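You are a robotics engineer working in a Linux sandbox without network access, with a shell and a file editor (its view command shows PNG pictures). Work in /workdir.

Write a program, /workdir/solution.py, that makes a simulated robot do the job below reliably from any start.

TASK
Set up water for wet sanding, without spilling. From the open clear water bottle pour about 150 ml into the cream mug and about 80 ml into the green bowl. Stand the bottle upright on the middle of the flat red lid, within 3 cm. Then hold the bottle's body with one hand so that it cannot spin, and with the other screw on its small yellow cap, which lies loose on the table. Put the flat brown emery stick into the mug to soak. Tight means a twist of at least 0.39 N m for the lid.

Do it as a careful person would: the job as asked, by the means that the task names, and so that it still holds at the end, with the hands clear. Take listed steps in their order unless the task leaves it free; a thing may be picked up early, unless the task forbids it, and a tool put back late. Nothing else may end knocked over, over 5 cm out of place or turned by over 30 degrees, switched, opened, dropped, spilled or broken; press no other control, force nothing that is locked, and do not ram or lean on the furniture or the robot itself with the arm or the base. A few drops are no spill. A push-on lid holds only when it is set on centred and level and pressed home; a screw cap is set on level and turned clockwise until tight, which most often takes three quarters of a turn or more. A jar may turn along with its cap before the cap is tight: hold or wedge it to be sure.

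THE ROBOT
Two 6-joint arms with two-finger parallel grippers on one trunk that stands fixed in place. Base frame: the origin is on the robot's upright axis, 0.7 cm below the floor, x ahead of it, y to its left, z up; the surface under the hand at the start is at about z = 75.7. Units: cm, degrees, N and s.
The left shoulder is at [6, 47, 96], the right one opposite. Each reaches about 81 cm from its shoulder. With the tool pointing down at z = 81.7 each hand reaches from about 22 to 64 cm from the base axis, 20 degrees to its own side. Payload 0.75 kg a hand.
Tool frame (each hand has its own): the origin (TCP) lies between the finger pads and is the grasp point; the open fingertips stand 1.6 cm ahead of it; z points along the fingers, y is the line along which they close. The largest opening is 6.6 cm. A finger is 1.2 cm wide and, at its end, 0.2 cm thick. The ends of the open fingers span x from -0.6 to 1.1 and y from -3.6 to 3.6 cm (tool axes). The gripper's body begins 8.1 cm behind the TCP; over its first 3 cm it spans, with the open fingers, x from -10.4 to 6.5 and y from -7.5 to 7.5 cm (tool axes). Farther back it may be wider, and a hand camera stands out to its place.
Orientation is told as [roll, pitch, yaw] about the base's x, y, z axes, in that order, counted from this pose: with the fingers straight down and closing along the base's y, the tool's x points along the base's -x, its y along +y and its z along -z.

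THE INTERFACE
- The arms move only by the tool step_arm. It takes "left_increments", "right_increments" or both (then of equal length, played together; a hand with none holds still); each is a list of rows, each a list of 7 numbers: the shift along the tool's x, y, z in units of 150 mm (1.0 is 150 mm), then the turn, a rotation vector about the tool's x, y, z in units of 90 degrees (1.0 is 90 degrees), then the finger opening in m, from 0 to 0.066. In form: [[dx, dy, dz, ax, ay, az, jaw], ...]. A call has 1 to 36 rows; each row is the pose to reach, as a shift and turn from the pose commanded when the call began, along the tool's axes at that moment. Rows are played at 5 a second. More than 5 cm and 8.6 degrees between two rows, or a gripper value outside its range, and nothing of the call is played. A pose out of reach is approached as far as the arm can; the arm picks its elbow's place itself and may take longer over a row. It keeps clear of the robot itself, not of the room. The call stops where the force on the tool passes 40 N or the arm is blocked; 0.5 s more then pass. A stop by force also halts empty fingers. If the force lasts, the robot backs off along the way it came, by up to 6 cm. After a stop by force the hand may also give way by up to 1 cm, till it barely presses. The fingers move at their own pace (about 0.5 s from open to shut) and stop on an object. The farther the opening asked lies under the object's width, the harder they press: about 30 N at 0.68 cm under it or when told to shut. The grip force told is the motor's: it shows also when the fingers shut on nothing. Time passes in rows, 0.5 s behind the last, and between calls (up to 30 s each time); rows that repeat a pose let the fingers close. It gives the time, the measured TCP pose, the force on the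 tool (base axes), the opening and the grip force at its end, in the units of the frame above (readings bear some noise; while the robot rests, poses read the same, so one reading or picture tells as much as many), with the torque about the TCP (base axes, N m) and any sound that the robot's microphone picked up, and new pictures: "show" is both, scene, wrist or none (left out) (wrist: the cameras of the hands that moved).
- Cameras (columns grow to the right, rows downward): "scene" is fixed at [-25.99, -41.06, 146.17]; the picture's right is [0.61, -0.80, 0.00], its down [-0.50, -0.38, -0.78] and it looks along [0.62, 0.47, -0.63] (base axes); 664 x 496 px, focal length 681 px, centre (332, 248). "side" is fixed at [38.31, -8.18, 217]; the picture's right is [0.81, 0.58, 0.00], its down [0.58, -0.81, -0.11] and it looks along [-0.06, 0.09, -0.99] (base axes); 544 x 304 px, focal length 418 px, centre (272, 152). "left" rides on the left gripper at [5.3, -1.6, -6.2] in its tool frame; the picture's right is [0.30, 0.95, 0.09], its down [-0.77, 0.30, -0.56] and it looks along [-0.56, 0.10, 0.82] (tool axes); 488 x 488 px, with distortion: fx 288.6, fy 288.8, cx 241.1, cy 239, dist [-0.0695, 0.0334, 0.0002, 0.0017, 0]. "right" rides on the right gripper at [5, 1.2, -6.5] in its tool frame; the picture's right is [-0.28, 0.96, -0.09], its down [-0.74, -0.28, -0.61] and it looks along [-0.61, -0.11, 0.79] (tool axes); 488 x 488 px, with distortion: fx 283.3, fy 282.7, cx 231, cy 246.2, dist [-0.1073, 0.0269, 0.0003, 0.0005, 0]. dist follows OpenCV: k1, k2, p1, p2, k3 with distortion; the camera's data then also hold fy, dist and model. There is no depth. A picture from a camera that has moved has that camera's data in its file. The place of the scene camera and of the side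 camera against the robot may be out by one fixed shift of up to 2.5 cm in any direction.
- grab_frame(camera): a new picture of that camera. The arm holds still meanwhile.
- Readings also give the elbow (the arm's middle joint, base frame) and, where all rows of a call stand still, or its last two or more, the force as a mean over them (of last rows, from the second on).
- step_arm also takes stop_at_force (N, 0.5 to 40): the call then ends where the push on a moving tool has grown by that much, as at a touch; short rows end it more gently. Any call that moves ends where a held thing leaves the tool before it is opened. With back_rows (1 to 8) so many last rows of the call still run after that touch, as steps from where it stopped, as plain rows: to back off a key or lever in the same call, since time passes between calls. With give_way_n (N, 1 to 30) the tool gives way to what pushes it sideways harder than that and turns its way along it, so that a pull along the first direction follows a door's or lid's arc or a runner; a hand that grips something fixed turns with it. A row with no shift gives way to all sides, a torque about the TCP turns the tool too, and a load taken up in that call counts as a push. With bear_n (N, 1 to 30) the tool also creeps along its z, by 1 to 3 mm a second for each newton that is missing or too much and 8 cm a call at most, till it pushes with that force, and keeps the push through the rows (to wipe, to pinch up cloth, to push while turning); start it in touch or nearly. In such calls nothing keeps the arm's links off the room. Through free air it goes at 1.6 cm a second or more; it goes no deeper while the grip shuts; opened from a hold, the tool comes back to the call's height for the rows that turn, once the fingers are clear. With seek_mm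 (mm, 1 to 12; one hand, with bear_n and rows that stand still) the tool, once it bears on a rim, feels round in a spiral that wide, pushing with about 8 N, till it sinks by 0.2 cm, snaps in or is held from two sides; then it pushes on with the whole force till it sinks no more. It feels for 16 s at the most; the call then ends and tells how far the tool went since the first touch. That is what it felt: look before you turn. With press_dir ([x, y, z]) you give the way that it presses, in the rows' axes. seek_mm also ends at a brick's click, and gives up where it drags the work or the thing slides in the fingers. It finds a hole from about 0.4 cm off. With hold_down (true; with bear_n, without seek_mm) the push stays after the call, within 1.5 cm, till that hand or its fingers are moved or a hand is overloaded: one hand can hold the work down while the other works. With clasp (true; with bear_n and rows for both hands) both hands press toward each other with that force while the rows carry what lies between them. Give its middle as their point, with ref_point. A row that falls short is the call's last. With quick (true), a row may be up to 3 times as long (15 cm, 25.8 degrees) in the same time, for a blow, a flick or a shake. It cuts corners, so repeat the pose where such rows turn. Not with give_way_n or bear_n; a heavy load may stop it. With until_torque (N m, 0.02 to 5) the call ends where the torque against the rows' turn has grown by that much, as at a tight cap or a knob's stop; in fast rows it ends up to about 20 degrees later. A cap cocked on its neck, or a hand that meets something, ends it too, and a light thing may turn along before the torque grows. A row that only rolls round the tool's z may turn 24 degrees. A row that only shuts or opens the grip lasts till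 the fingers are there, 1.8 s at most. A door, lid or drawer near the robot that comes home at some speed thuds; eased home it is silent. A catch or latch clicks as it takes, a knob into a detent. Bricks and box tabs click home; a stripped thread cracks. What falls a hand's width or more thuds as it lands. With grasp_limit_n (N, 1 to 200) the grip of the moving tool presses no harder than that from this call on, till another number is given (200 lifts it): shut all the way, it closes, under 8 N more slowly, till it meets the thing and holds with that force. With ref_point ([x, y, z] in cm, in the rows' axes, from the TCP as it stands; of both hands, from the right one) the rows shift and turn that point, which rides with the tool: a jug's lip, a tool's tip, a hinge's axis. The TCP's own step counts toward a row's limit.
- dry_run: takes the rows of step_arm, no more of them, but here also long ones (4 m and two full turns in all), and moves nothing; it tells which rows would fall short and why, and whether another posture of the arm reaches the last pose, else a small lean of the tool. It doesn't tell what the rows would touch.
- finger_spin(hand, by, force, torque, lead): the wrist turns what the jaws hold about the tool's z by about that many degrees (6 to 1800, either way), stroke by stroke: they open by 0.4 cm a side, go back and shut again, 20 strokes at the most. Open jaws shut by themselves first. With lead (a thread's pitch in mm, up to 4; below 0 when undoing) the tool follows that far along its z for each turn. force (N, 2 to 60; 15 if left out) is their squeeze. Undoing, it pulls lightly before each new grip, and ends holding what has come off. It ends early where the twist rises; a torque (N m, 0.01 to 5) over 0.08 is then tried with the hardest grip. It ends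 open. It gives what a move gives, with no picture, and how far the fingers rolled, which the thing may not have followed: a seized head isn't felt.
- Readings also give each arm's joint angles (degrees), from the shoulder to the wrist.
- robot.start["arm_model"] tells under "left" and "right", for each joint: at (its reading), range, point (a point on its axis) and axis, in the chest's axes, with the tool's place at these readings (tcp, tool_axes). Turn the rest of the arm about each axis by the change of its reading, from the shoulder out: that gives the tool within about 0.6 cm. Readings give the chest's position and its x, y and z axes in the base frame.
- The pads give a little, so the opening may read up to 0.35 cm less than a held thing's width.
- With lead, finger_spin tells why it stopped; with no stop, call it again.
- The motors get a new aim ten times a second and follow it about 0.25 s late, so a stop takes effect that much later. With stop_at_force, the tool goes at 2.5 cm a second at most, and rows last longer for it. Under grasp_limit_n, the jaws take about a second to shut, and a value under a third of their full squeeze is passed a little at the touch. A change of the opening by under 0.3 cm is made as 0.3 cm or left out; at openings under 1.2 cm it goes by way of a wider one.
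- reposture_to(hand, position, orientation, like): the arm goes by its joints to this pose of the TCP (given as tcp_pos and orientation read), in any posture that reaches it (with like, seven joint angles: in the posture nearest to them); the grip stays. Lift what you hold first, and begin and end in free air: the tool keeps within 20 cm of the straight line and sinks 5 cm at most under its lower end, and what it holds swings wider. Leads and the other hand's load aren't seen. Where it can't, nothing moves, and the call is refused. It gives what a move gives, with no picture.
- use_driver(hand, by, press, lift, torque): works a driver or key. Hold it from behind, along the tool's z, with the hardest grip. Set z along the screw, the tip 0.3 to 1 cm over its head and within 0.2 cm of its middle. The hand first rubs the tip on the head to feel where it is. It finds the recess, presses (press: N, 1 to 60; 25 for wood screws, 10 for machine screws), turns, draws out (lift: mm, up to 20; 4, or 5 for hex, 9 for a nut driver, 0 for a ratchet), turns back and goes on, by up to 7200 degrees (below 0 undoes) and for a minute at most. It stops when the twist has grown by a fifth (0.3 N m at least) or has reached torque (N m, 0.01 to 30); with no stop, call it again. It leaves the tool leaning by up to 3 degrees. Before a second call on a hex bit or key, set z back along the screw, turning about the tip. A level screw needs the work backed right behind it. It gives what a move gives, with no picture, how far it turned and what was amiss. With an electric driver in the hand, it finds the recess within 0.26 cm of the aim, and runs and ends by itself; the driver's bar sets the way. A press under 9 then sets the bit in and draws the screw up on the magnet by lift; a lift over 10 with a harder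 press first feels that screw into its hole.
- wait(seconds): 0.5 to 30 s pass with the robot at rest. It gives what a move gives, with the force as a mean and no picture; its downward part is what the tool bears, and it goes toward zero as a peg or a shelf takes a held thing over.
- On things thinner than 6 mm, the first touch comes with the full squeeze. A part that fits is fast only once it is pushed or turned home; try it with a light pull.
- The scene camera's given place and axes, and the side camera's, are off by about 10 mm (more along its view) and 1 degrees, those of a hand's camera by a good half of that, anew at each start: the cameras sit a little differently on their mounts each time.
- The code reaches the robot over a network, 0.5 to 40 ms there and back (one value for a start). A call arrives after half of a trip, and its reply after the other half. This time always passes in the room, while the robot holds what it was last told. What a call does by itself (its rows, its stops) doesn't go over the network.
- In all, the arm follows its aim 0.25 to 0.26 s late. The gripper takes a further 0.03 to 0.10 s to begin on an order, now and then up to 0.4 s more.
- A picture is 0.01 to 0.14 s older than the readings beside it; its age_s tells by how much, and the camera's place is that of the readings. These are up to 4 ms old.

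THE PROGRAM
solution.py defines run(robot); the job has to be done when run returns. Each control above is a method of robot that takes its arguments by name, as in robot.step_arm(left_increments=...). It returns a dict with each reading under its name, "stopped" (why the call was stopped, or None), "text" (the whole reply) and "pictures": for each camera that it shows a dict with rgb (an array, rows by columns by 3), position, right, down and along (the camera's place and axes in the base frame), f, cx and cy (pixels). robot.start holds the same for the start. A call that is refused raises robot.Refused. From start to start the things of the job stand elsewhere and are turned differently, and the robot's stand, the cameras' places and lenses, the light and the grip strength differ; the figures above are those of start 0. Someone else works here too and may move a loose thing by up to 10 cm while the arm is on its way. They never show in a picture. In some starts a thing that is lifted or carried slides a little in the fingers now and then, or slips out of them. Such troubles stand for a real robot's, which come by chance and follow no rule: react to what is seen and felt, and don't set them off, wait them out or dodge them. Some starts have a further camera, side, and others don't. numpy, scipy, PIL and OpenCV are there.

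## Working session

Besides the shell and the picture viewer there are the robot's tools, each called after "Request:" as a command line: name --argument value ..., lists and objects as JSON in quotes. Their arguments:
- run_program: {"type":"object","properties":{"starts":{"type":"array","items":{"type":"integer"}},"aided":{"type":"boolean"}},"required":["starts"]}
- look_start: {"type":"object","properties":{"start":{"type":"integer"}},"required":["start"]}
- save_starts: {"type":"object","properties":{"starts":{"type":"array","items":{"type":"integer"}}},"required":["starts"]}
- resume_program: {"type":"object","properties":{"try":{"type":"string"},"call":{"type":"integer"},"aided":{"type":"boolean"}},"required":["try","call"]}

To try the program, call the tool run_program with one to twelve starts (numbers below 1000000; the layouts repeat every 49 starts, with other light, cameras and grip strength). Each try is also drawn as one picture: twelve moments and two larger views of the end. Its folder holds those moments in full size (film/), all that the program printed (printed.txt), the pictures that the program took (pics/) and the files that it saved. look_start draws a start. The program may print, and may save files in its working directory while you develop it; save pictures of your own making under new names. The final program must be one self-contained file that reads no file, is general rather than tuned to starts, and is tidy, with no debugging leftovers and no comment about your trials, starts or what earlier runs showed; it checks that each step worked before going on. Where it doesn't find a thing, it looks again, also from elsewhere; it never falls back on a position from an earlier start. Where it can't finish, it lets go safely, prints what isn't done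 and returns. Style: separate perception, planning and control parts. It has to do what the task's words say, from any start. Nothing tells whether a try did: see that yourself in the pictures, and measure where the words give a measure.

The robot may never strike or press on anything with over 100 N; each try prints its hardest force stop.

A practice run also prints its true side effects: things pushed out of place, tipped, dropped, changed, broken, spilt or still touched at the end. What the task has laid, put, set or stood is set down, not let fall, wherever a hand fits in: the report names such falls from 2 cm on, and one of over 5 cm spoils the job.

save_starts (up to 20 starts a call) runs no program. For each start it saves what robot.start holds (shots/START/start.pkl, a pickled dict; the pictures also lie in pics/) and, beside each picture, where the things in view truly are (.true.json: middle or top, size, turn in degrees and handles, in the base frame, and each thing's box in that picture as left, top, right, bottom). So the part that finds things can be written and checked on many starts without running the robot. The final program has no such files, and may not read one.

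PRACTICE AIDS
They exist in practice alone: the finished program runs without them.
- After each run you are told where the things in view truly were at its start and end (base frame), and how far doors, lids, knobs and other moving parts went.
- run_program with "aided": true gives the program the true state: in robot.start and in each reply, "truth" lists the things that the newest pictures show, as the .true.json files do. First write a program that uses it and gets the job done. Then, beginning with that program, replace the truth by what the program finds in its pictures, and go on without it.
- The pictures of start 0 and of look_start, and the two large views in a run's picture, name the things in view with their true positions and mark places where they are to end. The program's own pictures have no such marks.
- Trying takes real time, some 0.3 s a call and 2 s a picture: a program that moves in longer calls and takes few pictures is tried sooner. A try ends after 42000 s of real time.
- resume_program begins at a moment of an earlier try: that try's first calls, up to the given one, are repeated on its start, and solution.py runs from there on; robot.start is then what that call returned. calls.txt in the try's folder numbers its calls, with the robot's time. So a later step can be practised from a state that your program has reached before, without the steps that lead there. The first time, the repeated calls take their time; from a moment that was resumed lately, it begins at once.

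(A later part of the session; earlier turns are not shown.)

```bash
cd /workdir; cat src/50_room.py src/60_moves.py
```

```text
# ---------------------------------------------------------------- planning: postures and routes

OPEN = 6.6
PARKED = np.array([10.0, -35.0, 115.0, 0.0, 70.0, 0.0])

# Balls (x, y, z, radius) that cover the hand, in the tool's frame, and what it carries, in that thing's frame.
FINGER_BALLS = np.array([[0, 0.2, 1.0, 0.55], [0, 0.45, -0.3, 1.0], [0, 0.9, -2.3, 1.7], [0, 1.3, -5.6, 2.8]])
HAND_BALLS = np.array([[0, 5.6, -9.3, 2.6], [0, -5.6, -9.3, 2.6], [0, 0, -11.6, 3.6], [0, 0, -15.5, 3.4],
                       [0, 0, -20, 3.6], [-4.5, 0, -12.5, 2.6], [-8, 0, -11, 3.2], [5.2, 0, -7.3, 2.6]])
NO_BALLS = np.zeros((0, 4))
LOAD_BALLS = {"bottle": np.array([[0, 0, 2.5, 3.7], [0, 0, 8, 3.3], [0, 0, 13, 3.3], [0, 0, 17, 2.0]]),
              "stick": np.array([[x, 0, 0.5, 0.9] for x in np.linspace(-7.2, 7.2, 7)])}

Plan = namedtuple("Plan", "cost side index tools joints", defaults=(np.inf, None, None, None, None))


def cheapest(plans):
    return min([Plan(), *plans], key=lambda plan: plan.cost)


class Limb:
    """An arm's shape and state. `grip` is the tool's pose in the frame of the thing held, which is `load`."""

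    def __init__(self, side, world):
        self.side, self.world, self.kinematics = side, world, world.kinematics[side]
        self.joints, self.opening = PARKED, OPEN
        self.hold(None, None)

    def hold(self, name, grip):
        self.load, self.grip, self.cargo = name, grip, NO_BALLS
        if name in LOAD_BALLS:
            self.cargo = np.c_[carry(inv(grip), LOAD_BALLS[name][:, :3]), LOAD_BALLS[name][:, 3]]
        return self

    def supposing(self, **state):
        limb = copy.copy(self)
        vars(limb).update(state)
        return limb

    @property
    def tool(self):
        return self.world.tool(self.side, self.joints)

    @property
    def held(self):
        """The frame at the foot of the thing held."""
        return self.tool @ inv(self.grip)

    @property
    def bend(self):
        return 1 if self.joints[4] > 0 else -1

    def solve(self, tools, bend):
        offsets, base, slack = self.world.arm_errors(self.side)
        return self.kinematics.inverse(inv(base) @ tools @ inv(slack), bend) - offsets

    def balls(self, joints):
        """Centres and radii of the balls that cover the arm, and the tool's pose."""
        offsets, base, slack = self.world.arm_errors(self.side)
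        elbow, wrist, tool = self.kinematics.links(joints + offsets)
        tool = base @ tool @ slack
        finger = FINGER_BALLS + [0, self.opening / 2, 0, 0]
        hand = np.vstack([finger, finger * [1, -1, 1, 1], HAND_BALLS, self.cargo])
        links = [elbow + (end - elbow) * part for end, parts in
                 ((wrist, (0.2, 0.4, 0.6, 0.8)), (self.kinematics.shoulder, (0, 0.22, 0.44))) for part in parts]
        centres = np.concatenate([carry(tool, hand[:, :3]), np.stack(links, axis=-2)], axis=-2)
        return centres, np.r_[hand[:, 3], [3.8] * 4, [4.5] * 3], tool

    def droop(self, joints):
        """Degrees by which the shoulder sags under the arm and its load."""
        _, wrist, tool = self.kinematics.links(joints)
        levers = [norm((point - self.kinematics.shoulder)[..., :2], axis=-1) for point in (wrist, tool[..., :3, 3])]
        return 0.036 * levers[0] + 0.014 * levers[1] * (self.load == "bottle") - 0.3

    def strain(self, joints):
        """How awkward postures are: near a joint's limit, stretched out, folded up or heavy on the shoulder."""
        margin, elbow = self.kinematics.margin(joints), joints[..., 2]
        cost = 2 * ramp(margin, 15, 3) + 9 * ramp(elbow, 75, 25) ** 2 + 2 * ramp(elbow, 145, 165)
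        if self.load == "bottle":
            cost = cost + 15 * ramp(self.droop(joints), 2.1, 2.7) ** 2
        return np.where((margin > 3) & (elbow > 25), cost, np.inf)


class Room:
    """What an arm has to keep clear of: table, bench, things, clutter and, if given, the other arm."""

    def __init__(self, world, ignore=(), other=None):
        self.world = world
        self.blocks = [(world.stand(name), *BLOCKS[name]) for name in world.places if name not in ignore]
        if "bottle" in set(world.places) - set(ignore):
            self.blocks += [(world.stand("bottle"), 0, 0, radius, height) for radius, height in BOTTLE_TOP]
        if "mug" in world.handles:
            self.blocks.append((world.stand("mug") @ pose(EX * 5.8), 1.2, 0, 0.9, 8.6))
        self.blocks += [(pose(), BENCH_EDGE, 61, 0, BENCH_TOP), (pose(EX * -20), 0, 0, 8, 200)]
        self.blocks += [(pose(arm.shoulder), 0, 0, 7, 3) for arm in world.kinematics.values()]
        for sign in (1, -1):
            unseen = max([64] + [sign * world.foot(name)[1] + 28 for name in world.places])
            self.blocks.append((pose(sign * (unseen + 50) * EY), 200, 50, 0, 200))
        centres, radii, _ = other.balls(other.joints) if other else np.zeros((3, 0))
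        self.other = list(zip(centres.reshape(-1, 3), itertools.cycle(radii)))

    def gaps(self, points):
        """Distance from points to what stands on the table or beside it."""
        gaps = np.full(points.shape[:-1], np.inf)
        for stand, *footprint, height in self.blocks:
            level, over = footprint_gap(points, stand, *footprint), points[..., 2] - stand[2, 3] - height
            gaps = np.minimum(gaps, np.hypot(np.maximum(level, 0), np.maximum(over, 0)))
        for centre, radius in self.other:
            gaps = np.minimum(gaps, norm(points - centre, axis=-1) - radius - 1.5)
        return gaps - self.world.margin

    def clutter_gaps(self, points):
        gaps, cells = np.full(points.shape[:-1], np.inf), np.moveaxis(points[..., :2] - GRID[0, 0], -1, 0)
        for distances, height in self.world.clutter or ():
            level = ndimage.map_coordinates(distances, cells, order=1, cval=99.0)
            gaps = np.minimum(gaps, np.hypot(level, np.maximum(points[..., 2] - self.world.table_height - height, 0)))
        return gaps

    def rate(self, limb, joints):
        """For each posture: the least clearance, a cost for being close to things, and the tool's pose."""
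        centres, radii, tool = limb.balls(joints)
        floor = self.world.table_height + (0 if self.world.clutter else BOTTLE_HEIGHT + 3)
        gaps = np.minimum(self.gaps(centres), centres[..., 2] - floor) - radii
        crowding = np.exp(-np.maximum(np.minimum(gaps, self.clutter_gaps(centres) - radii + 0.5), 0)).sum(axis=-1)
        return gaps.min(axis=-1), crowding, tool


def choose(limb, room, tools, costs=0.0):
    """The best of many short paths of the tool (paths by poses), which have costs of their own.

    With the open bottle the wrist can neither flip nor unwind, so it keeps to one range of postures.
    """
    bends = [-1] if limb.load == "bottle" else [-1, 1]
    joints = np.concatenate([limb.solve(tools, bend) for bend in bends])
    costs = np.tile(np.broadcast_to(costs, len(tools)), len(bends))
    if limb.load == "bottle":
        costs = np.where(np.abs(joints[:, 0, 3] + joints[:, 0, 5]) < 150, costs, np.inf)
    swing = np.abs(np.diff(joints, axis=1)).max(axis=(1, 2), initial=0)
    awkward = limb.strain(joints) + 3 * ramp(np.abs(joints[..., 4]), 28, 5) ** 2
    costs = costs + awkward.max(axis=1) + (swing / 60) ** 4 + np.abs(joints[:, 0] - limb.joints).max(axis=1) / 300
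    order = [i for i in np.argsort(costs) if costs[i] < 40]
    best = Plan()
    for first in range(0, len(order), 100):
        some = order[first:first + 100]
        if costs[some[0]] > best.cost:
            break
        clearance, crowding, _ = room.rate(limb, joints[some])
        totals = np.where(clearance.min(axis=1) > 0, costs[some] + 2 * crowding.max(axis=1), np.inf)
        i = some[totals.argmin()]
        best = cheapest([best, Plan(totals.min(), limb.side, i % len(tools), tools[i % len(tools)], joints[i])])
    return best


def waypoints(limb, goal, scattered):
    """Postures that a route may pass: above its ends, drawn back from them, and some scattered around those."""
    ends, nodes = np.array([limb.joints, goal]), []
    tools = limb.world.tool(limb.side, ends)
    if limb.load == "bottle":
        tools = [pose(tool[:3, 3], turn_onto((tool @ inv(limb.grip))[:3, 2], EZ) @ tool[:3, :3]) for tool in tools]
    between = np.concatenate([tools[:1], straight(*tools, 15, 50)])
    for bend in set(np.sign(ends[:, 4])):
        nodes += list(limb.solve(shifted(between[:, None], np.outer([4, 10, 18], EZ)), bend).reshape(-1, 6))
    for end, wrist in itertools.product(ends, ends[:, 3:]):
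        nodes += [np.r_[end[0], drawn, wrist] for drawn in (end[1:3] + [-25, 15], (-35, 115), (-15, 140))]
    nodes = np.array(nodes)[limb.kinematics.margin(np.array(nodes)) > 2]
    dice = np.random.default_rng(scattered)
    around = np.vstack([dice.choice(ends, scattered), dice.choice(nodes, scattered)])
    around = around + dice.normal(size=around.shape) * [8, 10, 14, 25, 20, 25]
    return np.vstack([ends, nodes, around[limb.kinematics.margin(around) > 2]])


def route(limb, room, goal):
    """Corners of a clear way through joint space, on which the bottle tips no further than at its ends."""
    ends = np.array([limb.joints, goal])

    def rate(joints):
        clearance, crowding, tool = room.rate(limb, joints)
        lean = 1 - (tool @ inv(limb.grip))[:, 2, 2] if limb.load == "bottle" else 0 * crowding
        return clearance, crowding, lean

    def tolls(joints, margin):
        clearance, crowding, lean = rate(joints)
        from_ends = np.abs(joints[:, None] - ends)[..., :3].max(axis=2)
        needed = np.minimum((end_clearance - 0.3 + 0.05 * margin * from_ends).min(axis=1), margin)
        return np.where((clearance < needed) | (lean > max(0.2, *end_lean + 0.02)), np.inf, 15 * crowding + 8 * lean)

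    end_clearance, _, end_lean = rate(ends)
    for scattered, margin in ((0, 4.0), (20, 3.0), (30, 1.8), (60, 0.7)):
        nodes = waypoints(limb, goal, scattered)
        corners = shortest_way(nodes[tolls(nodes, margin) < np.inf], partial(tolls, margin=margin))
        if corners is not None:
            return corners
    raise Failed(f"no clear way for the {limb.side} arm")


def shortest_way(nodes, tolls):
    """The cheapest way from the first posture to the second; a piece's tolls are reckoned once it looks good."""
    lengths = np.abs((nodes[:, None] - nodes) * [1, 1, 1, 0.5, 0.5, 0.4]).max(axis=2)
    costs, checked = lengths + 8.0, set()
    while len(checked) < 1500:
        total, after = dijkstra(costs, indices=1, return_predecessors=True)
        if np.isinf(total[0]):
            break
        way = [0]
        while way[-1] != 1:
            way.append(after[way[-1]])
        edges = {tuple(sorted(edge)) for edge in zip(way, way[1:])} - checked
        if not edges:
            return nodes[way]
        checked |= edges
        for a, b in edges:
            joints = np.linspace(nodes[a], nodes[b], int(lengths[a, b] / 1.5) + 2)
            costs[a, b] = costs[b, a] = costs[a, b] + tolls(joints).sum()
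    return None

# ---------------------------------------------------------------- planning: grasps, views and the moves of each step

def pinch(along, pitch, roll):
    """A grip by the fingertips, whose lowest corner stays just over the table."""
    axes = tool_axes(180, pitch, roll)
    height = 0.05 + 0.55 * np.sin(np.radians(pitch)) + 0.7 * abs(np.cos(np.radians(pitch)))
    return pose([along, 0, height] - 1.1 * axes[:, 2], axes)


GRIPS = {"bottle": [pose(10 * EZ, tool_axes(0, pitch)) for pitch in (15, 24)],
         "cap": [pinch(0, pitch, 180) for pitch in (45, 56, 70, 90, 110, 128)],
         "stick": [pinch(*choice) for choice in itertools.product((5.5, 3), (42, 55, 72, 90, 108, 128), (0, 180))]}
STEADYING_GRIPS = [pose(10.6 * EZ, tool_axes(0, pitch)) for pitch in (0, 7, 14, 20)]
SCREWING_GRIP = shifted(pinch(0, 90, 180), 0.1 * EZ)
STROKE = 60
WIDTHS = {"bottle": 5.8, "cap": 2.9, "stick": 1.7}
OPENINGS = {"bottle": OPEN, "cap": 4.6, "stick": 3.6}
YAWS = np.arange(0, 360, 10)

# The lip's way as the bottle tips: tilt, distance short of the vessel's middle, height over the table.
LIP_WAYS = {"mug": np.array([[52, 3.5, 18.4], [64, 1.2, 14.2], [72, 0.5, 12.0], [82, 0.5, 11.4], [95, 0.5, 11.5]]),
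            "bowl": np.array([[58, 4.0, 16.6], [70, 2.5, 12.2], [80, 1.0, 8.2], [88, 1.0, 7.6], [101, 1.0, 7.4]])}


def way_to_grip(name, grip):
    """Three poses of the tool in the thing's frame: to look from, to go in from, and the grip itself.

    The open fingers barely span the bottle, so they come down over its shoulder, which centres it.
    """
    if name == "bottle":
        return shifted(grip, [[-6, 0, 17 - grip[2, 3]], [0, 0, 17 - grip[2, 3]], [0, 0, 0]])
    return grip @ pose(np.outer([-9, -3, 0], EZ))


def plan_approach(limb, name, grips, stands, costs=0.0):
    """How the hand gets to a thing, or away from it, with the best of some stands and grips (costs: stands by grips)."""
    yaws = np.zeros(1) if SHAPES[name].long else YAWS
    ways = spun(EZ, yaws)[:, None] @ np.array([way_to_grip(name, grip) for grip in grips])[:, None]
    tools = np.array(stands)[:, None, None, None] @ ways
    costs = np.broadcast_to(np.asarray(costs)[..., None], tools.shape[:3]).ravel()
    bare = limb.supposing(opening=OPENINGS[name], cargo=NO_BALLS)
    return choose(bare, Room(limb.world, [name]), tools.reshape(-1, 3, 4, 4), costs)


def after_grasp(limb, name, grip, joints):
    return limb.supposing(joints=joints, opening=WIDTHS[name]).hold(name, grip)


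def plan_grasp(limb, name, use):
    """The approach that best serves a use of the thing; the plan's index tells its grip."""
    plans = []
    for index, grip in enumerate(GRIPS[name]):
        plan = plan_approach(limb.supposing(load=name), name, [grip], [limb.world.stand(name)])
        if plan.side:
            cost = plan.cost + use(after_grasp(limb, name, grip, plan.joints[0])).cost
            plans.append(plan._replace(cost=cost, index=index))
    return cheapest(plans)


def use_costs(limb, name, use):
    """What a use of a thing would cost this arm in each of the grips."""
    return np.array([use(after_grasp(limb, name, grip, PARKED * [1, 1, 1, 1, -1, 1])).cost for grip in GRIPS[name]])


def free_stands(world, name):
    """Stands on bare cloth for a thing, as near to both shoulders as can be."""
    room = Room(world, [name])
    yaws = np.arange(0, 360, 30) if SHAPES[name].long else np.zeros(1)
    stands = pose(world.free_spots[:, None], turn(EZ, yaws))
    length = BLOCKS[name][0] * np.outer(np.linspace(-1, 1, 9), EX)
    points = carry(stands, length)
    gaps = np.minimum(room.gaps(points), room.clutter_gaps(points)).min(axis=2) - sum(BLOCKS[name][1:3])
    reach = np.max([norm(world.free_spots - arm.shoulder, axis=1) for arm in world.kinematics.values()], axis=0)
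    chosen = []
    for i in np.argsort(reach - 2 * np.minimum(gaps.max(axis=1), 4)):
        if gaps[i].max() > 2 and all(norm(world.free_spots[i] - world.free_spots[k]) > 3.5 for k in chosen):
            chosen.append(i)
    return stands[chosen[:24]][gaps[chosen[:24]] > 2]


def relay(takers, name, use, stands):
    """A use for whoever has the thing: to set it on a stand from which a taker can pick it up for the real use."""
    later = [use_costs(taker, name, use) for taker in takers]
    costs = [[min(plan_approach(taker.supposing(load=name), name, GRIPS[name], [stand], cost).cost
                  for taker, cost in zip(takers, later))] for stand in stands]
    return lambda limb: plan_approach(limb, name, [limb.grip], stands, costs) if costs else Plan()


def plan_taking(limbs, name, use):
    """The grasp that serves a use, or else one from which the thing can be set down and gripped anew."""
    plan = cheapest(plan_grasp(limb, name, use) for limb in limbs)
    if plan.side:
        return plan
    passing = relay(limbs, name, use, free_stands(limbs[0].world, name))
    return cheapest(plan_grasp(limb, name, passing) for limb in limbs)


def plan_view(limb, target, distances, elevations, other=None, subject=None, unlike=(), facing=None):
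    """A posture in which the hand camera sees a point: unlike some earlier postures, or facing against an azimuth."""
    world = limb.world
    distance, azimuth, elevation, roll = combinations(distances, YAWS[::2], elevations, YAWS[::4])
    axes = tool_axes(azimuth, elevation, roll)
    aim = [0.55 * MIRROR[limb.side], -0.55, 1] if limb.load == "bottle" else [0, -0.3, 1]
    eyes = pose(target - axes[..., 2] * distance[:, None], axes)
    tools = eyes @ inv(world.mount(limb.side) @ pose(axes=turn_onto(EZ, aim)))
    sight = np.linspace(eyes[:, :3, 3], target + EZ, 14, axis=1)[:, 1:]
    carried = [arm.load for arm in (limb, other) if arm]
    costs = 15 * ramp(Room(world, carried + [subject], other).gaps(sight).min(axis=1), 2.5, 0) * bool(subject)
    costs = costs + 0.15 * (distance - distances[0]) + 0.1 * np.abs(elevation - elevations[0])
    if facing is not None:
        aside = np.abs((azimuth - facing) % 360 - 180)
        costs = costs + np.interp(aside, (40, 90, 120), (0, 4, 40)) + 6 * ramp(elevation, 52, 39)
    for joints in unlike:
        apart = small_vector(inv(world.tool(limb.side, joints)) @ tools)
        costs = costs + 6 * np.exp(-norm(apart[:, :3], axis=1) / 15) + 6 * np.exp(-norm(apart[:, 3:], axis=1) / 50)
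    if limb.load == "bottle":
        costs = np.where((tools @ inv(limb.grip))[:, 2, 2] > 0.55, costs, np.inf)
    return choose(limb, Room(world, carried, other), tools[:, None], costs)


def tipped_bottle(world, vessel, toward, spin, tilts):
    """Frames of the bottle as it tips toward an azimuth over a vessel; `spin` turns it about its own axis."""
    way = LIP_WAYS[vessel]
    short, height = (np.interp(tilts, way[:, 0], way[:, k]) for k in (1, 2))
    lips = pose(np.stack([-short, 0 * short, height], axis=-1), turn(EY, tilts))
    return (pose(world.foot(vessel), turn(EZ, toward)) @ lips
            @ pose([-LIP_RADIUS, 0, -BOTTLE_HEIGHT], turn(EZ, spin)))


POUR_CHOICES = combinations(YAWS, [spin for spin in range(-110, 111, 10) if abs(spin) > 20])


def plan_watching(limb, vessel, toward, pourer=None):
    """A view into a vessel from before or beside the bottle, past the other arm in all its pouring postures."""
    mouth = limb.world.foot(vessel) + BLOCKS[vessel][3] * EZ
    elevations = (56, 62, 50, 44, 39) if vessel == "mug" else (56, 50, 44, 37, 30)
    return plan_view(limb, mouth, (22, 26, 31, 37, 44, 52, 62, 73, 85), elevations, pourer, vessel, facing=toward)


def pouring(limbs, vessel):
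    """The use of the bottle for pouring, in a direction that lets the other hand watch."""
    toward, spin = POUR_CHOICES
    costs = {}
    for watcher in limbs:
        watcher = watcher.supposing(world=watcher.world.supposing("bottle", 0, 0)).hold(None, None)
        views = [min(plan_watching(watcher, vessel, azimuth).cost, 80) for azimuth in YAWS[::2]]
        costs[OTHER[watcher.side]] = np.interp(toward, YAWS[::2], views, period=360) / 2 + 2 * ramp(abs(spin), 80, 30)

    def plan_pour(limb):
        bottles = tipped_bottle(limb.world, vessel, toward[:, None], spin[:, None], LIP_WAYS[vessel][:, 0])
        return choose(limb, Room(limb.world, ["bottle"]), bottles @ limb.grip, costs[limb.side])

    return plan_pour


def bottle_stand(world):
    """The bottle goes on the lid's middle, a little toward an arm that would barely reach its cap or its body."""
    lid = world.stand("lid")
    near, far = sorted((carry(inv(lid), arm.shoulder) * [1, 1, 0] for arm in world.kinematics.values()), key=norm)
    toward = unit(near) * ramp(norm(near), 49, 54) + unit(far) * ramp(norm(far), 73, 78)
    return lid @ pose(toward * [2.1, 0.5, 0] + LID_HEIGHT * EZ)


def plan_standing(limb):
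    return plan_approach(limb, "bottle", [limb.grip], [bottle_stand(limb.world)])


def plan_capping(limb, other=None):
    """The hand looks at the neck from beside it, leaning back to spare its reach, and ends level on it.

    Its camera centres the cap best from straight above. If the other hand holds the bottle, a stroke of screwing follows.
    """
    neck = limb.world.foot("bottle") + CAP_SEAT * EZ
    back = unit((limb.kinematics.shoulder - neck) * [1, 1, 0])
    way = pose(neck + np.outer([3.4, 2, 0], EZ), turn(np.cross(EZ, back), np.array([9, 2, 0])))
    tools = way @ spun(EZ, YAWS)[:, None] @ shifted(limb.grip, np.outer([4, 0, 0], EX))
    if other:
        tools = np.concatenate([tools, tools[:, 2:] @ spun(EZ, np.array([0.5, 1.1]) * STROKE)], axis=1)
    slant = angle_between((limb.grip @ limb.world.mount(limb.side))[:3, 3], EZ)
    room = Room(limb.world, ["cap", "bottle"], other)
    return choose(limb.supposing(opening=OPENINGS["cap"]), room, tools, (slant / 25) ** 2)


def plan_screwing(limb, holder):
    return plan_capping(limb.supposing(grip=SCREWING_GRIP), holder)


def plan_steadying(limb, other):
    """How one hand holds the standing bottle, counting what it costs the other to turn the cap."""
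    plans = [plan_approach(limb, "bottle", [grip], [limb.world.stand("bottle")]) for grip in STEADYING_GRIPS]
    return cheapest(plan._replace(cost=plan.cost + plan_screwing(other, limb.supposing(joints=plan.joints[2])).cost)
                    for plan in plans if plan.side)


def plan_offering(limb):
    """The bottle is held out toward the other arm."""
    shoulder = limb.world.kinematics[OTHER[limb.side]].shoulder
    stands = [pose(shoulder + [ahead, -34 * MIRROR[limb.side], up]) for ahead in (24, 29) for up in (-15, -11)]
    return plan_approach(limb, "bottle", [limb.grip], stands)


def plan_soaking(limb):
    """The stick goes into the mug with its abrasive end first, leaning nearly as it will rest; the hand draws back."""
    yaw, lean = combinations(YAWS, [-26, -20, -14, 14, 20, 26])
    ends = np.array([[0.3, 0, 13.0], [0.6, 0, 7.0], [1.8, 0, 1.5]]) * np.c_[np.sign(lean), lean * 0, lean**0][:, None]
    sticks = pose(ends, turn(EY, -90 - lean)[:, None]) @ pose([8, 0, -0.5])
    tools = pose(limb.world.foot("mug"), turn(EZ, yaw))[:, None] @ sticks @ limb.grip
    tools = np.concatenate([tools, tools[:, 2:] @ pose(-4 * EZ)], axis=1)
    bare = limb.supposing(opening=OPENINGS["stick"], cargo=NO_BALLS)
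    return choose(bare, Room(limb.world, ["stick"]), tools, 0.15 * abs(abs(lean) - 23))
```

```bash
cd /workdir/dev; cat harness.py; cat mq.sh mk.sh lg.sh; cat c1.py; cat sn.py
```

```text
# ================================================================ DEV HARNESS
import pickle,time,traceback,functools
np.set_printoptions(suppress=True,precision=2,linewidth=200)
class Spy:
    def __init__(s,robot):
        s.r=robot; s.start=robot.start; s.Refused=robot.Refused; s.log=[('start',{},robot.start)]; s.truth={}; s.stack=[]; s.upd(robot.start); s.clock=0; s.notes=[]
    def upd(s,o):
        s.clock=o.get('clock',getattr(s,'__dict__').get('clock',0))
        for t in o.get('truth') or []:
            n=t['name']
            if n=='lid': n='cap' if t['size'][0]<6 else 'lid'
            n={'water bottle':'bottle','emery stick':'stick'}.get(n,n)
            if n=='bowl' and n in s.truth and norm(np.subtract(t['centre'],s.truth[n]['centre']))>11: continue
            s.truth[n]=t
    def __getattr__(s,name):
        def f(**k):
            t=time.time(); o=getattr(s.r,name)(**k); s.log.append((name,dict(k,tag='/'.join(s.stack),real=time.time()-t),o)); s.upd(o)
            if o.get('stopped'): say('STOP',o['stopped'][:200])
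            ex=[l for l in o.get('text','').split('\n') if not l.startswith(('left_','right_','clock','chest','stopped','left joints','right joints','stops so far')) and l.strip()]
            if name!='grab_frame' and ex and not all(l.startswith(('played','all ','waited')) for l in ex): say('TEXT',name,ex)
            return o
        return f
BAD=[]
def say(*a):
    if any(isinstance(x,str) and x=='RAISED' for x in a) and not SPY.stack: BAD.append(f'{len(SPY.log)-1}{a[0]}{a[2][6:60]}')
    print(f'[{len(SPY.log)-1} t={SPY.clock:.0f}]'+' '*len(SPY.stack),*a)
def true_foot(n):
    t=SPY.truth.get(n)
    if not t: return np.full(3,np.nan)
    c=np.array([*t['centre'][:2],t['foot_top_z'][0]])
    return c-1.9*turn(EZ,t['yaw'])@EX if n=='mug' else c
def short(v):
    if isinstance(v,Plan): return f'Plan({v.cost:.1f} {v.side} #{v.index} {v.joints[-1].round() if v.side else ""})'
    if isinstance(v,Limb): return v.side
    if isinstance(v,(str,int,bool,np.bool_)) or v is None: return str(v)
    if isinstance(v,float): return f'{v:.2f}'
    if isinstance(v,tuple): return '('+','.join(map(short,v))+')'
    if isinstance(v,np.ndarray): return str(v[:3,3].round(1) if v.shape==(4,4) else v.round(1) if v.size<7 else '#')
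    return '.'
def trace(cls,name,after=None,before=True):
    g=getattr(cls,name,None)
    if g is None: return
    @functools.wraps(g)
    def f(self,*a,**k):
        d=f"{getattr(self,'side','')[:1]} {name}({', '.join(map(short,a))})"
        if before: say(d)
        SPY.stack.append(name+''.join(':'+x for x in a if isinstance(x,str))); t=time.process_time()
        try: r=g(self,*a,**k)
        except Exception as e:
            SPY.stack.pop(); say(d,'RAISED',repr(e)[:150]); raise
        SPY.stack.pop(); t=time.process_time()-t
        if after or r is not None: say(d,'->',short(r),after(self,*a) if after else '',f'cpu {t:.1f}' if t>1 else '')
        return r
    setattr(cls,name,f)
def arm_state(a): return f"q={a.joints.round()} F={a.reading('wrist_force')} jaw={a.opening} {a.reading('finger_force')}"
def world_state(j,*a):
    W=j.world; new=list(W.newest.values()); out=[]
    for n in W.places:
        s=''.join(f'{s.picture.source[:2]}{s.cover*10:.0f}' for s in W.places[n].sightings if s.picture in new)
        out.append(f"{n} {(W.foot(n)-true_foot(n) if SPY.truth else W.foot(n)).round(1)} {s}")
    SPY.notes.append((len(SPY.log)-1,dict(errors=W.errors.copy(),table=W.table_height,places={n:m.where.copy() for n,m in W.places.items()},frames={k:p.frame.copy() for k,p in W.newest.items()},cloths=dict(W.cloths),mounts={k:W.mount(k) for k in W.mounts},grips={k:(a.load,a.grip) for k,a in j.arms.items()},tools={k:a.tool for k,a in j.arms.items()},handles=dict(W.handles))))
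    if a and isinstance(a[0],Limb): out.append(f'slack {small_vector(W.arm_errors(a[0].side)[2])}')
    return '; '.join(out)
trace(Arm,'travel',lambda s,g:f'dq={(s.joints-g).round(1)} '+arm_state(s),False)
trace(Arm,'line',lambda s,*T:f'err={s.tool[:3,3]-T[-1][:3,3]} {turn_of(s.tool[:3,:3]@T[-1][:3,:3].T).round(1)} '+arm_state(s),False)
trace(Arm,'set_jaw',lambda s,*T:arm_state(s),False)
for n_ in ('survey','glance','find'): trace(Worker,n_,world_state,n_!='glance')
for n_ in ('reach','let_go','pick_up','set_down','take','bring'): trace(Worker,n_)
for n_ in ('make_room','stand_bottle','set_cap','screw_cap','soak_stick'): trace(Job,n_)
trace(Job,'tip',lambda s,*a:' '.join(READ)+str(READ.clear() or ''),False)
READ=[]; _read=Gauge.read
def gread(s,p):
    r=_read(s,p); READ.append(f"{SPY.truth.get('bottle',{}).get('tilt','')}:{r:.0f}"); return r
Gauge.read=gread
trace(Worker,'recover')
trace(Job,'stroke',lambda s,a,*r:arm_state(a),False)
trace(Worker,'grasp',lambda s,a,n:f'grip {a.grip[:3,3]}',False)
trace(Job,'pour',lambda s,v:f'POURED {s.poured[v]:.0f}'+str(READ.clear() or ''))
def dump():
    pickle.dump(SPY.log,open('log.pkl','wb')); pickle.dump(SPY.notes,open('notes.pkl','wb'))
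def save_world(j,name):
    W=copy.copy(j.world); W.marks=[]; W.fingers=[]; W.slack={}; W.newest={}; W.places={n:Mark(n,m.where) for n,m in W.places.items()}
    pickle.dump({k:v for k,v in vars(W).items() if k not in('kinematics','places')}|{'places':{n:m.where for n,m in W.places.items()}},open(name,'wb'))
JOB=[]; _init=Job.__init__
def jinit(s,r): _init(s,r); JOB.append(s)
Job.__init__=jinit
real_run=globals().get('run')
def main(robot): real_run(robot)
def run(robot):
    global SPY
    SPY=Spy(robot); t=time.time()
    try: main(SPY)
    except Exception: print(traceback.format_exc())
    dump(); print('REAL',round(time.time()-t),'CPU',round(time.process_time()),'SIM',SPY.clock); print(' '*2600,BAD[:5],[round(float(v)) for v in JOB[0].poured.values()])
def resume(robot,name):
    class U(pickle.Unpickler):
        def persistent_load(s,k): return robot if k=='robot' else SHAPES.get(k) or globals()[k]
        def find_class(s,m,n): return globals()[n] if m.startswith('sol') else super().find_class(m,n)
    j=U(open(f'/workdir/snaps/{name}.pkl','rb')).load(); JOB.append(j); return j
Q=1 python3 mock.py "$@" 2>&1 | grep -v '^ *$' | sed 's/<run_path>.Failed//; s/ pics [0-9]*//' | cut -c1-700
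#!/bin/sh
cat /workdir/src/*.py > /workdir/dev/sol.py
[ -n "$1" ] && cat /workdir/dev/sol.py /workdir/dev/harness.py /workdir/dev/$1.py > /workdir/solution.py
exit 0
# lg.sh run from to : compact log
awk -v a=$2 -v b=$3 '{n=substr($1,2)+0; if(n>=a&&n<=b)print}' /workdir/runs/0${1%_*}_start${1#*_}/printed.txt | sed -E 's/ t=[0-9]+\] +/]/; s/-> None //; s/ +/ /g; s/\. / /g; s/\.\]/]/g; s/\[ /[/g; s/slack.*//; s/dq=\[[^]]*\]//; s/(lid|bowl|mug|stick|cap) \[[^]]*\] [a-z0-9]*;? ?//g; s/Plan\(([0-9.]+ [a-z]+ #[0-9]+) \[[^]]*\]/(\1/' | grep -vE "${4:-zzz}" | cut -c1-190
from w1 import *
def shots(r,pred,cams=('left','right')):
    L=runlog(r); N=dict(pickle.load(open(rundir(r)+'/notes.pkl','rb'))); out=[]
    for i,(n,k,o) in enumerate(L):
        if n=='grab_frame' and k['camera'] in cams and pred(i,k['tag']):
            h=k['camera']; note=N[max(j for j in N if j<=i)]; W=world_of(r,note) if not out else W; W.errors=note['errors']
            p=S.Picture(h,o['pictures'][h],state(L,i),note['cloths'][h]); p.frame=(W.tool(h,p.joints) if h in S.MIRROR else np.eye(4))@note['mounts'][h]; p.i=i; p.tag=k['tag']; p.note=note
            p.foot={n:np.array([w[0],w[1],w[2]+note['table']]) for n,w in note['places'].items()}; out.append(p)
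    return out
def zoom(p,c,cm=3,size=200):
    u=p.project(c); r=p.scale(c)*cm; d=p.project(c+[0,0,1])-u; a=np.degrees(np.arctan2(d[0],-d[1]))
    M=cv2.getRotationMatrix2D(tuple(map(float,u)),a,size/2/r); M[:,2]+=size/2-u
    return cv2.warpAffine(p.rgb,M,(size,size),flags=cv2.INTER_CUBIC)
"snapshots of a job's state in an earlier run, usable under the present code"
from rp import *
import io,os
def snapshot(r,upto,mod=None):
    mod=mod or 'sol%03d'%int(r.split('_')[0]); path=f'/workdir/snaps/{r}_{upto}.pkl'
    if os.path.exists(path): return path
    j=replay(r,upto,mod); M=importlib.import_module(mod); os.makedirs('/workdir/snaps',exist_ok=True)
    class P(pickle.Pickler):
        def persistent_id(s,o):
            if isinstance(o,Replay): return 'robot'
            if isinstance(o,M.Shape): return next((k for k,v in M.SHAPES.items() if v is o),None) or next(k for k,v in vars(M).items() if v is o)
    W=j.world
    if isinstance(W.fingers,list):
        import sol as S
        P_=[s.picture for s in W.fingers]+[p for p in W.slack if p.source in M.MIRROR and p.jaw>6.5][:14]; W.fingers={}; old=S.Sighting,S.Fingers; M.Fingers.spread=S.Fingers.spread; S.Sighting,S.Fingers=M.Sighting,M.Fingers
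        for p in dict.fromkeys(P_):
            h=p.hidden; p.hidden=0*h; S.World.find_fingers(W,p,p.frame@np.linalg.inv(W.mounts[p.source])); p.hidden=h
        S.Sighting,S.Fingers=old; M.Fingers.spread=np.array([.5,.5,.5,.7,.7,.7])
        d=W.fingers; W.fingers=list(d.values()); W.adjust(6); W.fingers=d; print({k:round(s.fit,2) for k,s in d.items()})
    for p in list(j.world.slack)+list(j.world.newest.values()): p.tints.clear()
    P(open(path,'wb')).dump(j); return path
def restore(r,upto,robot=None):
    import sol as S
    class U(pickle.Unpickler):
        def persistent_load(s,k): return robot if k=='robot' else S.SHAPES.get(k) or getattr(S,k)
        def find_class(s,m,n): return getattr(S,n) if m.startswith('sol') else super().find_class(m,n)
    return U(open(snapshot(r,upto),'rb')).load()
def outline(s,cm=3,size=300,col=(0,255,255)):
    "zoomed picture of a sighting with its fitted outline"
    import sol as S
    p=s.picture; F=s.place; u=p.project(F[:3,3]); r=p.scale(F[:3,3])*cm; d=p.project(F[:3,3]+[0,0,1])-u
    M=cv2.getRotationMatrix2D(tuple(map(float,u)),np.degrees(np.arctan2(d[0],-d[1])),size/2/r); M[:,2]+=size/2-u
    im=cv2.warpAffine(p.rgb,M,(size,size),flags=cv2.INTER_CUBIC); pts,_=s.shape.outline(p,F)
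    for q in p.project(S.carry(F,pts))@M[:,:2].T+M[:,2]: cv2.circle(im,tuple((q*16).round().astype(int).tolist()),14,col,-1,cv2.LINE_AA,4)
    return im
```

```bash
cd /workdir/dev; cat mock.py | head -150; sh mk.sh f8; time sh mq.sh '[2,5,6,8]'
```

```text
# a kinematic stand-in for the robot with flat-coloured pictures, to test the program's logic offline
import sys,warnings,os,io,contextlib,time; warnings.simplefilter('ignore')
os.environ['OPENBLAS_NUM_THREADS']='1'
import numpy as np,cv2
from common import load,mugc
from sol import INSIDES,volume_below,Kinematics,pose,turn,EZ,EX,EY,inv,norm,carry,circle,rounded_box,small_pose,read_joints,read_tool,Picture,Rotation,TOOL_DOWN,SHAPES,angle_between,heading,FINGER_EDGES
cv2.setNumThreads(1)
class Refused(Exception): pass
W={'bottle':5.7,'cap':3.0,'stick':1.7}
class Mock:
    Refused=Refused
    def __init__(s,n,trouble=0):
        st,tr,_=load(n); s.st=st; s.rng=np.random.default_rng(n+1000*trouble); s.trouble=trouble; s.clock=0; s.K={h:Kinematics(h,st) for h in('left','right')}
        s.q={h:read_joints(st,h) for h in s.K}; s.qc=dict(s.q); s.cmd={h:s.K[h].forward(s.q[h]) for h in s.K}; s.jaw={h:6.6 for h in s.K}; s.held={}
        s.z=tr['bottle']['foot_top_z'][0]; tr.setdefault('cap',dict(centre=[40,-50],yaw=0))
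        s.T={k:pose([*(mugc(t) if k=='mug' else t['centre'][:2]),s.z],turn(EZ,t['yaw']+180*(k=='stick'))) for k,t in tr.items()}
        s.P={c:Picture(c,d,st) for c,d in st['pictures'].items()}; s.M={c:(inv(read_tool(st,c)) if c in s.K else np.eye(4))@p.frame for c,p in s.P.items()}
        s.ml={'bottle':s.rng.uniform(270,410),'mug':0,'bowl':0,'spill':0}; s.twist=0; s.on=False; s.events=[]; s.npic=0
        s.start=dict(st,**s.reply(list(s.P)))
    def tool(s,h): return s.K[h].forward(s.q[h])
    def reply(s,cams=(),stopped=None,text=''):
        o=dict(clock=s.clock,stopped=stopped,text=text or stopped or '',pictures={c:s.render(c) for c in cams})
        for h in s.K:
            T=s.tool(h); o.update({h+'_tcp_pos':T[:3,3],h+'_orientation':Rotation.from_matrix(T[:3,:3]@TOOL_DOWN).as_euler('xyz',degrees=True),h+'_wrist_force':[0,0,0],h+'_torque':[0,0,0],h+'_opening':s.jaw[h],h+'_finger_force':15*(h in s.held),h+'_joint angles':np.insert(s.q[h],2,0).round(1)})
        o['truth']=[dict(name={'cap':'lid'}.get(k,k),size=[3 if k=='cap' else 9],centre=T[:3,3]+(k=='mug')*1.9*T[:3,0],foot_top_z=[round(T[2,3],1)]*2,yaw=round(heading(T[:3,0])),tilt=round(angle_between(T[:3,2],EZ))) for k,T in s.T.items()]
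        return o
    def render(s,c):
        s.npic+=1; p=s.P[c]; p.frame=(s.tool(c) if c in s.K else np.eye(4))@s.M[c]; im=np.full(np.multiply(p.rgb.shape,[3,3,1]),205,np.uint8); L=[]; eye=p.frame[:3,3]
        def add(T,pts,col,bias=0): L.append((norm(carry(T,[0,0,2])-eye)+bias,carry(T,pts),col))
        T=s.T; body=lambda n:SHAPES[n].points+SHAPES[n].lift*EZ
        add(T['lid'],body('lid'),(190,50,50),30); add(T['bowl'],body('bowl'),(70,160,90),10); add(T['cap'],body('cap'),(215,190,40),-4*(T['cap'][2,3]>s.z+5))
        add(T['mug'],body('mug'),(150,140,115)); add(T['mug'],circle(3.9,9.4),(215,205,180),-.001); add(T['mug'],circle(3.55,9.4),(100,92,75),-.002)
        for v,col,bias in(('mug',(85,85,90),-.003),('bowl',(95,125,100),9.99)):
            if s.ml[v]>8:
                I=INSIDES[v]; H=np.linspace(I[0,0],I[-1,0],30); h=np.interp(s.ml[v],[volume_below(v,x) for x in H],H); e=carry(inv(T[v]),eye); D=circle(np.interp(h,*I.T),h); D=D+(e-D)*(I[-1,0]-h)/(e[2]-h)
                a,Q=cv2.intersectConvexConvex(np.float32(D[:,:2]),np.float32(circle(I[-1,1],0)[:,:2]))
                if a>.01 and e[2]>12: add(T[v],np.c_[Q[:,0],np.full(len(Q),I[-1,0])],col,bias)
        add(T['mug'],[[x,y,z] for x in(4.2,7.6) for y in(-.5,.5) for z in(3.5,8.4)],(190,180,150),.5)
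        for (a,b),col in(((-8,1.5),(70,50,40)),((1.5,8),(160,120,80))): add(T['stick'],[[x,y,z] for x in(a,b) for y in(-.88,.88) for z in(0,.9)],col)
        B=T['bottle']; e=carry(inv(B),eye); a0=heading(e)
        for lo,hi,col in((6.05,6.6,(90,170,110)),(6.6,11.45,(200,200,200)),(11.45,12.1,(90,170,110))):
            half=np.degrees(np.arccos(min(2.9/norm(e[:2]),1))); A=np.linspace(-half,half,13)+a0
            for u,v in zip(A,A[1:]): add(B@pose(9*EZ),[turn(EZ,w)@[2.9,0,z-9] for w in(u,v) for z in(lo,hi)],col)
        add(B@pose(19*EZ),body('bottle')-19*EZ,(205,185,70))
        if c in s.K:
            for sg in(1,-1): add(s.tool(c),(np.vstack([FINGER_EDGES.reshape(-1,3),[[-2.4,.6,-4.5],[-2.4,2.5,-4]]])+EY*s.jaw[c]/2)*[1,sg,1],(30,30,30),-50 if s.held.get(c,[0])[0]!='cap' else 9)
        for _,P,col in sorted(L,key=lambda l:-l[0]):
            loc=carry(inv(p.frame),P)
            if (loc[:,2]>norm(loc[:,:2],axis=1)/1.9).mean()>.5: cv2.fillConvexPoly(im,cv2.convexHull(((p.project(P)*3+1)*16).astype(np.int32)),col,cv2.LINE_8,4)
        F=p.frame; return dict(s.st['pictures'][c],rgb=cv2.GaussianBlur(cv2.resize(im,None,fx=1/3,fy=1/3,interpolation=cv2.INTER_AREA),(0,0),.5),position=F[:3,3],right=F[:3,0],down=F[:3,1],along=F[:3,2])
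    def grab_frame(s,camera): s.clock+=.2; return s.reply([camera])
    def wait(s,seconds):
        for _ in range(int(seconds*5)): s.tick()
        return s.reply()
    def tick(s):
        s.clock+=.2; B=s.T['bottle']; t=angle_between(B[:3,2],EZ); over=s.ml['bottle']-np.interp(t,[60,70,76,80,86,92,96,100],[447,422,384,327,201,77,20,4])
        if s.on: s.T['cap']=B@pose(20.7*EZ); s.events+=['capfall']*bool(t>20 and 'capfall' not in s.events)
        if over>0:
            lip=carry(B,[0,0,21.3]); v=next((v for v,r in(('mug',3),('bowl',5)) if norm((lip-s.T[v][:3,3])[:2])<r),'spill'); s.ml[v]+=over*.08; s.ml['bottle']-=over*.08
    def drop(s,h):
        n,_=s.held.pop(h); T=s.T[n]; mid=T[:3,3]; B=s.T['bottle']; z=s.z
        if n=='stick' and norm((carry(T,[-8,0,0])-s.T['mug'][:3,3])[:2])<3.3 and T[2,0]>.7: s.events.append('soak'); return
        if n=='bottle' and norm((mid-s.T['lid'][:3,3])[:2])<4: z+=2.3
        if n=='cap' and norm((mid-B[:3,3])[:2])<.35: z=B[2,3]+20.7; mid=np.r_[B[:2,3],mid[2]]; s.on=True
        if mid[2]-z>1.5: s.events.append(f'fall {n} {mid[2]-z:.0f}')
        s.T[n]=pose([*mid[:2],z],turn(EZ,heading(T[:3,0])))
    def between(s,h):
        T=s.tool(h)
        for n,tip,lo,hi in(('cap',1.1,[-1,-1,-.1],[1,1,1.7]),('stick',1.1,[-8,-1,-.2],[8,1,1.4]),('bottle',0,[-1.5,-1.5,2],[1.5,1.5,15])):
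            p=carry(inv(s.T[n])@T,[0,0,tip])
            if (p>lo).all() and (p<hi).all(): return n
    def step_arm(s,show=None,**k):
        for h in s.K:
            R=np.array(k.get(h+'_increments',[])); C=s.cmd[h]; prev=C
            if len(R)>36: raise Refused('rows')
            for r in R:
                T=C@small_pose(r[:6]*np.repeat([15,90],3)); D=inv(prev)@T; prev=T
                if norm(D[:3,3])>5 or np.degrees(Rotation.from_matrix(D[:3,:3]).magnitude())>(8.6 if r[:5].any() else 24) or not 0<=r[6]<=.066: raise Refused('long row')
            for r in R:
                s.cmd[h]=C@small_pose(r[:6]*np.repeat([15,90],3)); Q=[s.K[h].inverse(s.cmd[h],b) for b in(1,-1)]; q=min(Q,key=lambda q:np.abs(q-s.qc[h]).sum())
                if s.K[h].margin(q)<-2 or np.abs(q-s.qc[h]).max()>100:
                    if 'reach' not in s.events: s.events.append('reach')
                    if np.isnan(q).any(): continue
                s.qc[h]=q; f=np.array([.1,.9,.4,.1,.25,.1]); t=q+[0,.9+.7*(s.held.get(h,[0])[0]=='bottle'),.35,0,0,0]; s.q[h]=np.clip(s.q[h],t-f,t+f); j=r[6]*100
                if h in s.held:
                    n,g=s.held[h]
                    if j>W[n]: s.drop(h)
                    else:
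                        s.T[n]=s.tool(h)@g; T=s.T[n]
                        if n!='stick' and T[2,2]>.99:
                            d=norm((T-s.T['bottle'])[:2,3]); z=s.z+2.3*(norm((T-s.T['lid'])[:2,3])<4)+(n=='cap')*(20.7 if d<.22 else 21.25 if d<2.5 else 0)
                            if T[2,3]<z:
                                t=s.tool(h); t[2,3]+=z-T[2,3]; s.q[h]=s.K[h].inverse(t,np.sign(q[4])); T[2,3]=z
                        if s.trouble and s.z+3<T[2,3]<s.z+6 and T[2,2]>.9 and s.rng.random()<.1 and not any(e.startswith('slip '+n) for e in s.events):
                            s.events.append('slip '+n)
                            if n=='bottle': s.held[h]=(n,g@pose(-2*EZ))
                            else: s.drop(h); s.jaw[h]=0; s.cmd[h]=s.tool(h); return s.reply(stopped='the held thing left the tool; the commanded pose is now the measured one')
                if h not in s.held:
                    n=s.between(h); s.jaw[h]=j
                    if n=='cap' and j<W[n] and s.on:
                        s.jaw[h]=W[n]
                        if n=='cap' and 'until_torque' in k:
                            s.twist+=R[0,5]*90
                            if s.twist>260:
                                if 'tight' not in s.events: s.events.append('tight' if 5.7 in s.jaw.values() else 'unheld')
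                                s.cmd[h]=s.tool(h); return s.reply(stopped='the torque grew by the amount asked; the commanded pose is now the measured one')
                    elif n and j<W[n]: s.held[h]=(n,inv(s.tool(h))@s.T[n]); s.jaw[h]=W[n]
                s.tick()
                if s.trouble and s.clock>40 and s.rng.random()<.004:
                    n=s.rng.choice(list(s.T)); T=s.T[n]@pose([*s.rng.uniform(-7,7,2),0],turn(EZ,s.rng.uniform(-30,30)))
                    if T[2,3]<s.z+.1 and T[0,3]>25 and all(norm((T-U)[:2,3])>12 for m,U in s.T.items() if m!=n) and all(norm((s.T[n]-U)[:2,3])>5 for m,U in s.T.items() if m!=n) and all(norm((s.tool(a)-s.T[n])[:3,3])>22 for a in s.K): s.T[n]=T; s.events.append(f'moved {n}@{s.clock:.0f}')
        s.tick(); s.tick(); return s.reply([h for h in s.K if h+'_increments' in k] if show=='wrist' else [])
    def finger_spin(s,hand,by,**k):
        s.clock+=8; s.jaw[hand]=3.8; text=f'rolled {by} degrees'
        if s.between(hand)=='cap':
            s.twist+=abs(by)
            if s.twist>300: s.events.append('tight' if s.held else 'unheld'); text='the twist reached 0.55 N m'
        return s.reply(text=text)
def once(n,trouble=0):
    import runpy
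    os.makedirs(f'/tmp/m/{n}',exist_ok=True); os.chdir(f'/tmp/m/{n}'); R=Mock(n,trouble); t=time.time(); G=runpy.run_path(SRC); G['run'].__globals__['dump']=lambda:0
    with open('printed.txt','w') as f, contextlib.redirect_stdout(f): G['run'](R)
    txt=open('printed.txt').read().strip(' .\n').split('\n'); bad=[(l[:28]+l[l.rfind("("):] if l[0]=="N" else l[:130]) for l in txt if l.startswith(('Not done','<run_path>')) or 'Error' in l[:25]]
    if os.environ.get('Q') and not bad and R.events[-1:]==['soak'] and set(R.events)<={'soak','tight'} and R.ml['spill']<1 and abs(R.ml['mug']-150)<12 and abs(R.ml['bowl']-80)<8 and 'RAISED' not in ''.join(txt): return f"{n}:{R.clock:.0f}/{R.ml['mug']:.0f}/{R.ml['bowl']:.0f}"
    return f"{n} sim {R.clock:.0f} cpu {time.time()-t:.0f} pics {R.npic} ml {R.ml['mug']:.0f}/{R.ml['bowl']:.0f}/{R.ml['spill']:.0f} lid {norm((R.T['bottle']-R.T['lid'])[:2,3]):.1f} {','.join(R.events)} {bad or ''}"
SRC='/workdir/solution.py'
if __name__=='__main__':
    import shutil; from multiprocessing import Pool; from functools import partial
    SRC=f'/tmp/sol_{os.getpid()}.py'; shutil.copy('/workdir/solution.py',SRC)
    with Pool(2,maxtasksperchild=1) as P:
        for r in P.imap(partial(once,trouble=int(sys.argv[2]) if len(sys.argv)>2 else 0),eval(sys.argv[1])): print(r if len(r)<19 else '\n'+r+'\n',end=' ',flush=True)
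2 sim 503 cpu 24 ml 0/0/0 lid 0.1  
5 sim 205 cpu 13 ml 0/0/0 lid 0.1  
6 sim 483 cpu 23 ml 0/0/0 lid 0.0  
8 sim 237 cpu 14 ml 0/0/0 lid 0.3  
real	0m38.162s
user	1m12.339s
sys	0m1.299s
```

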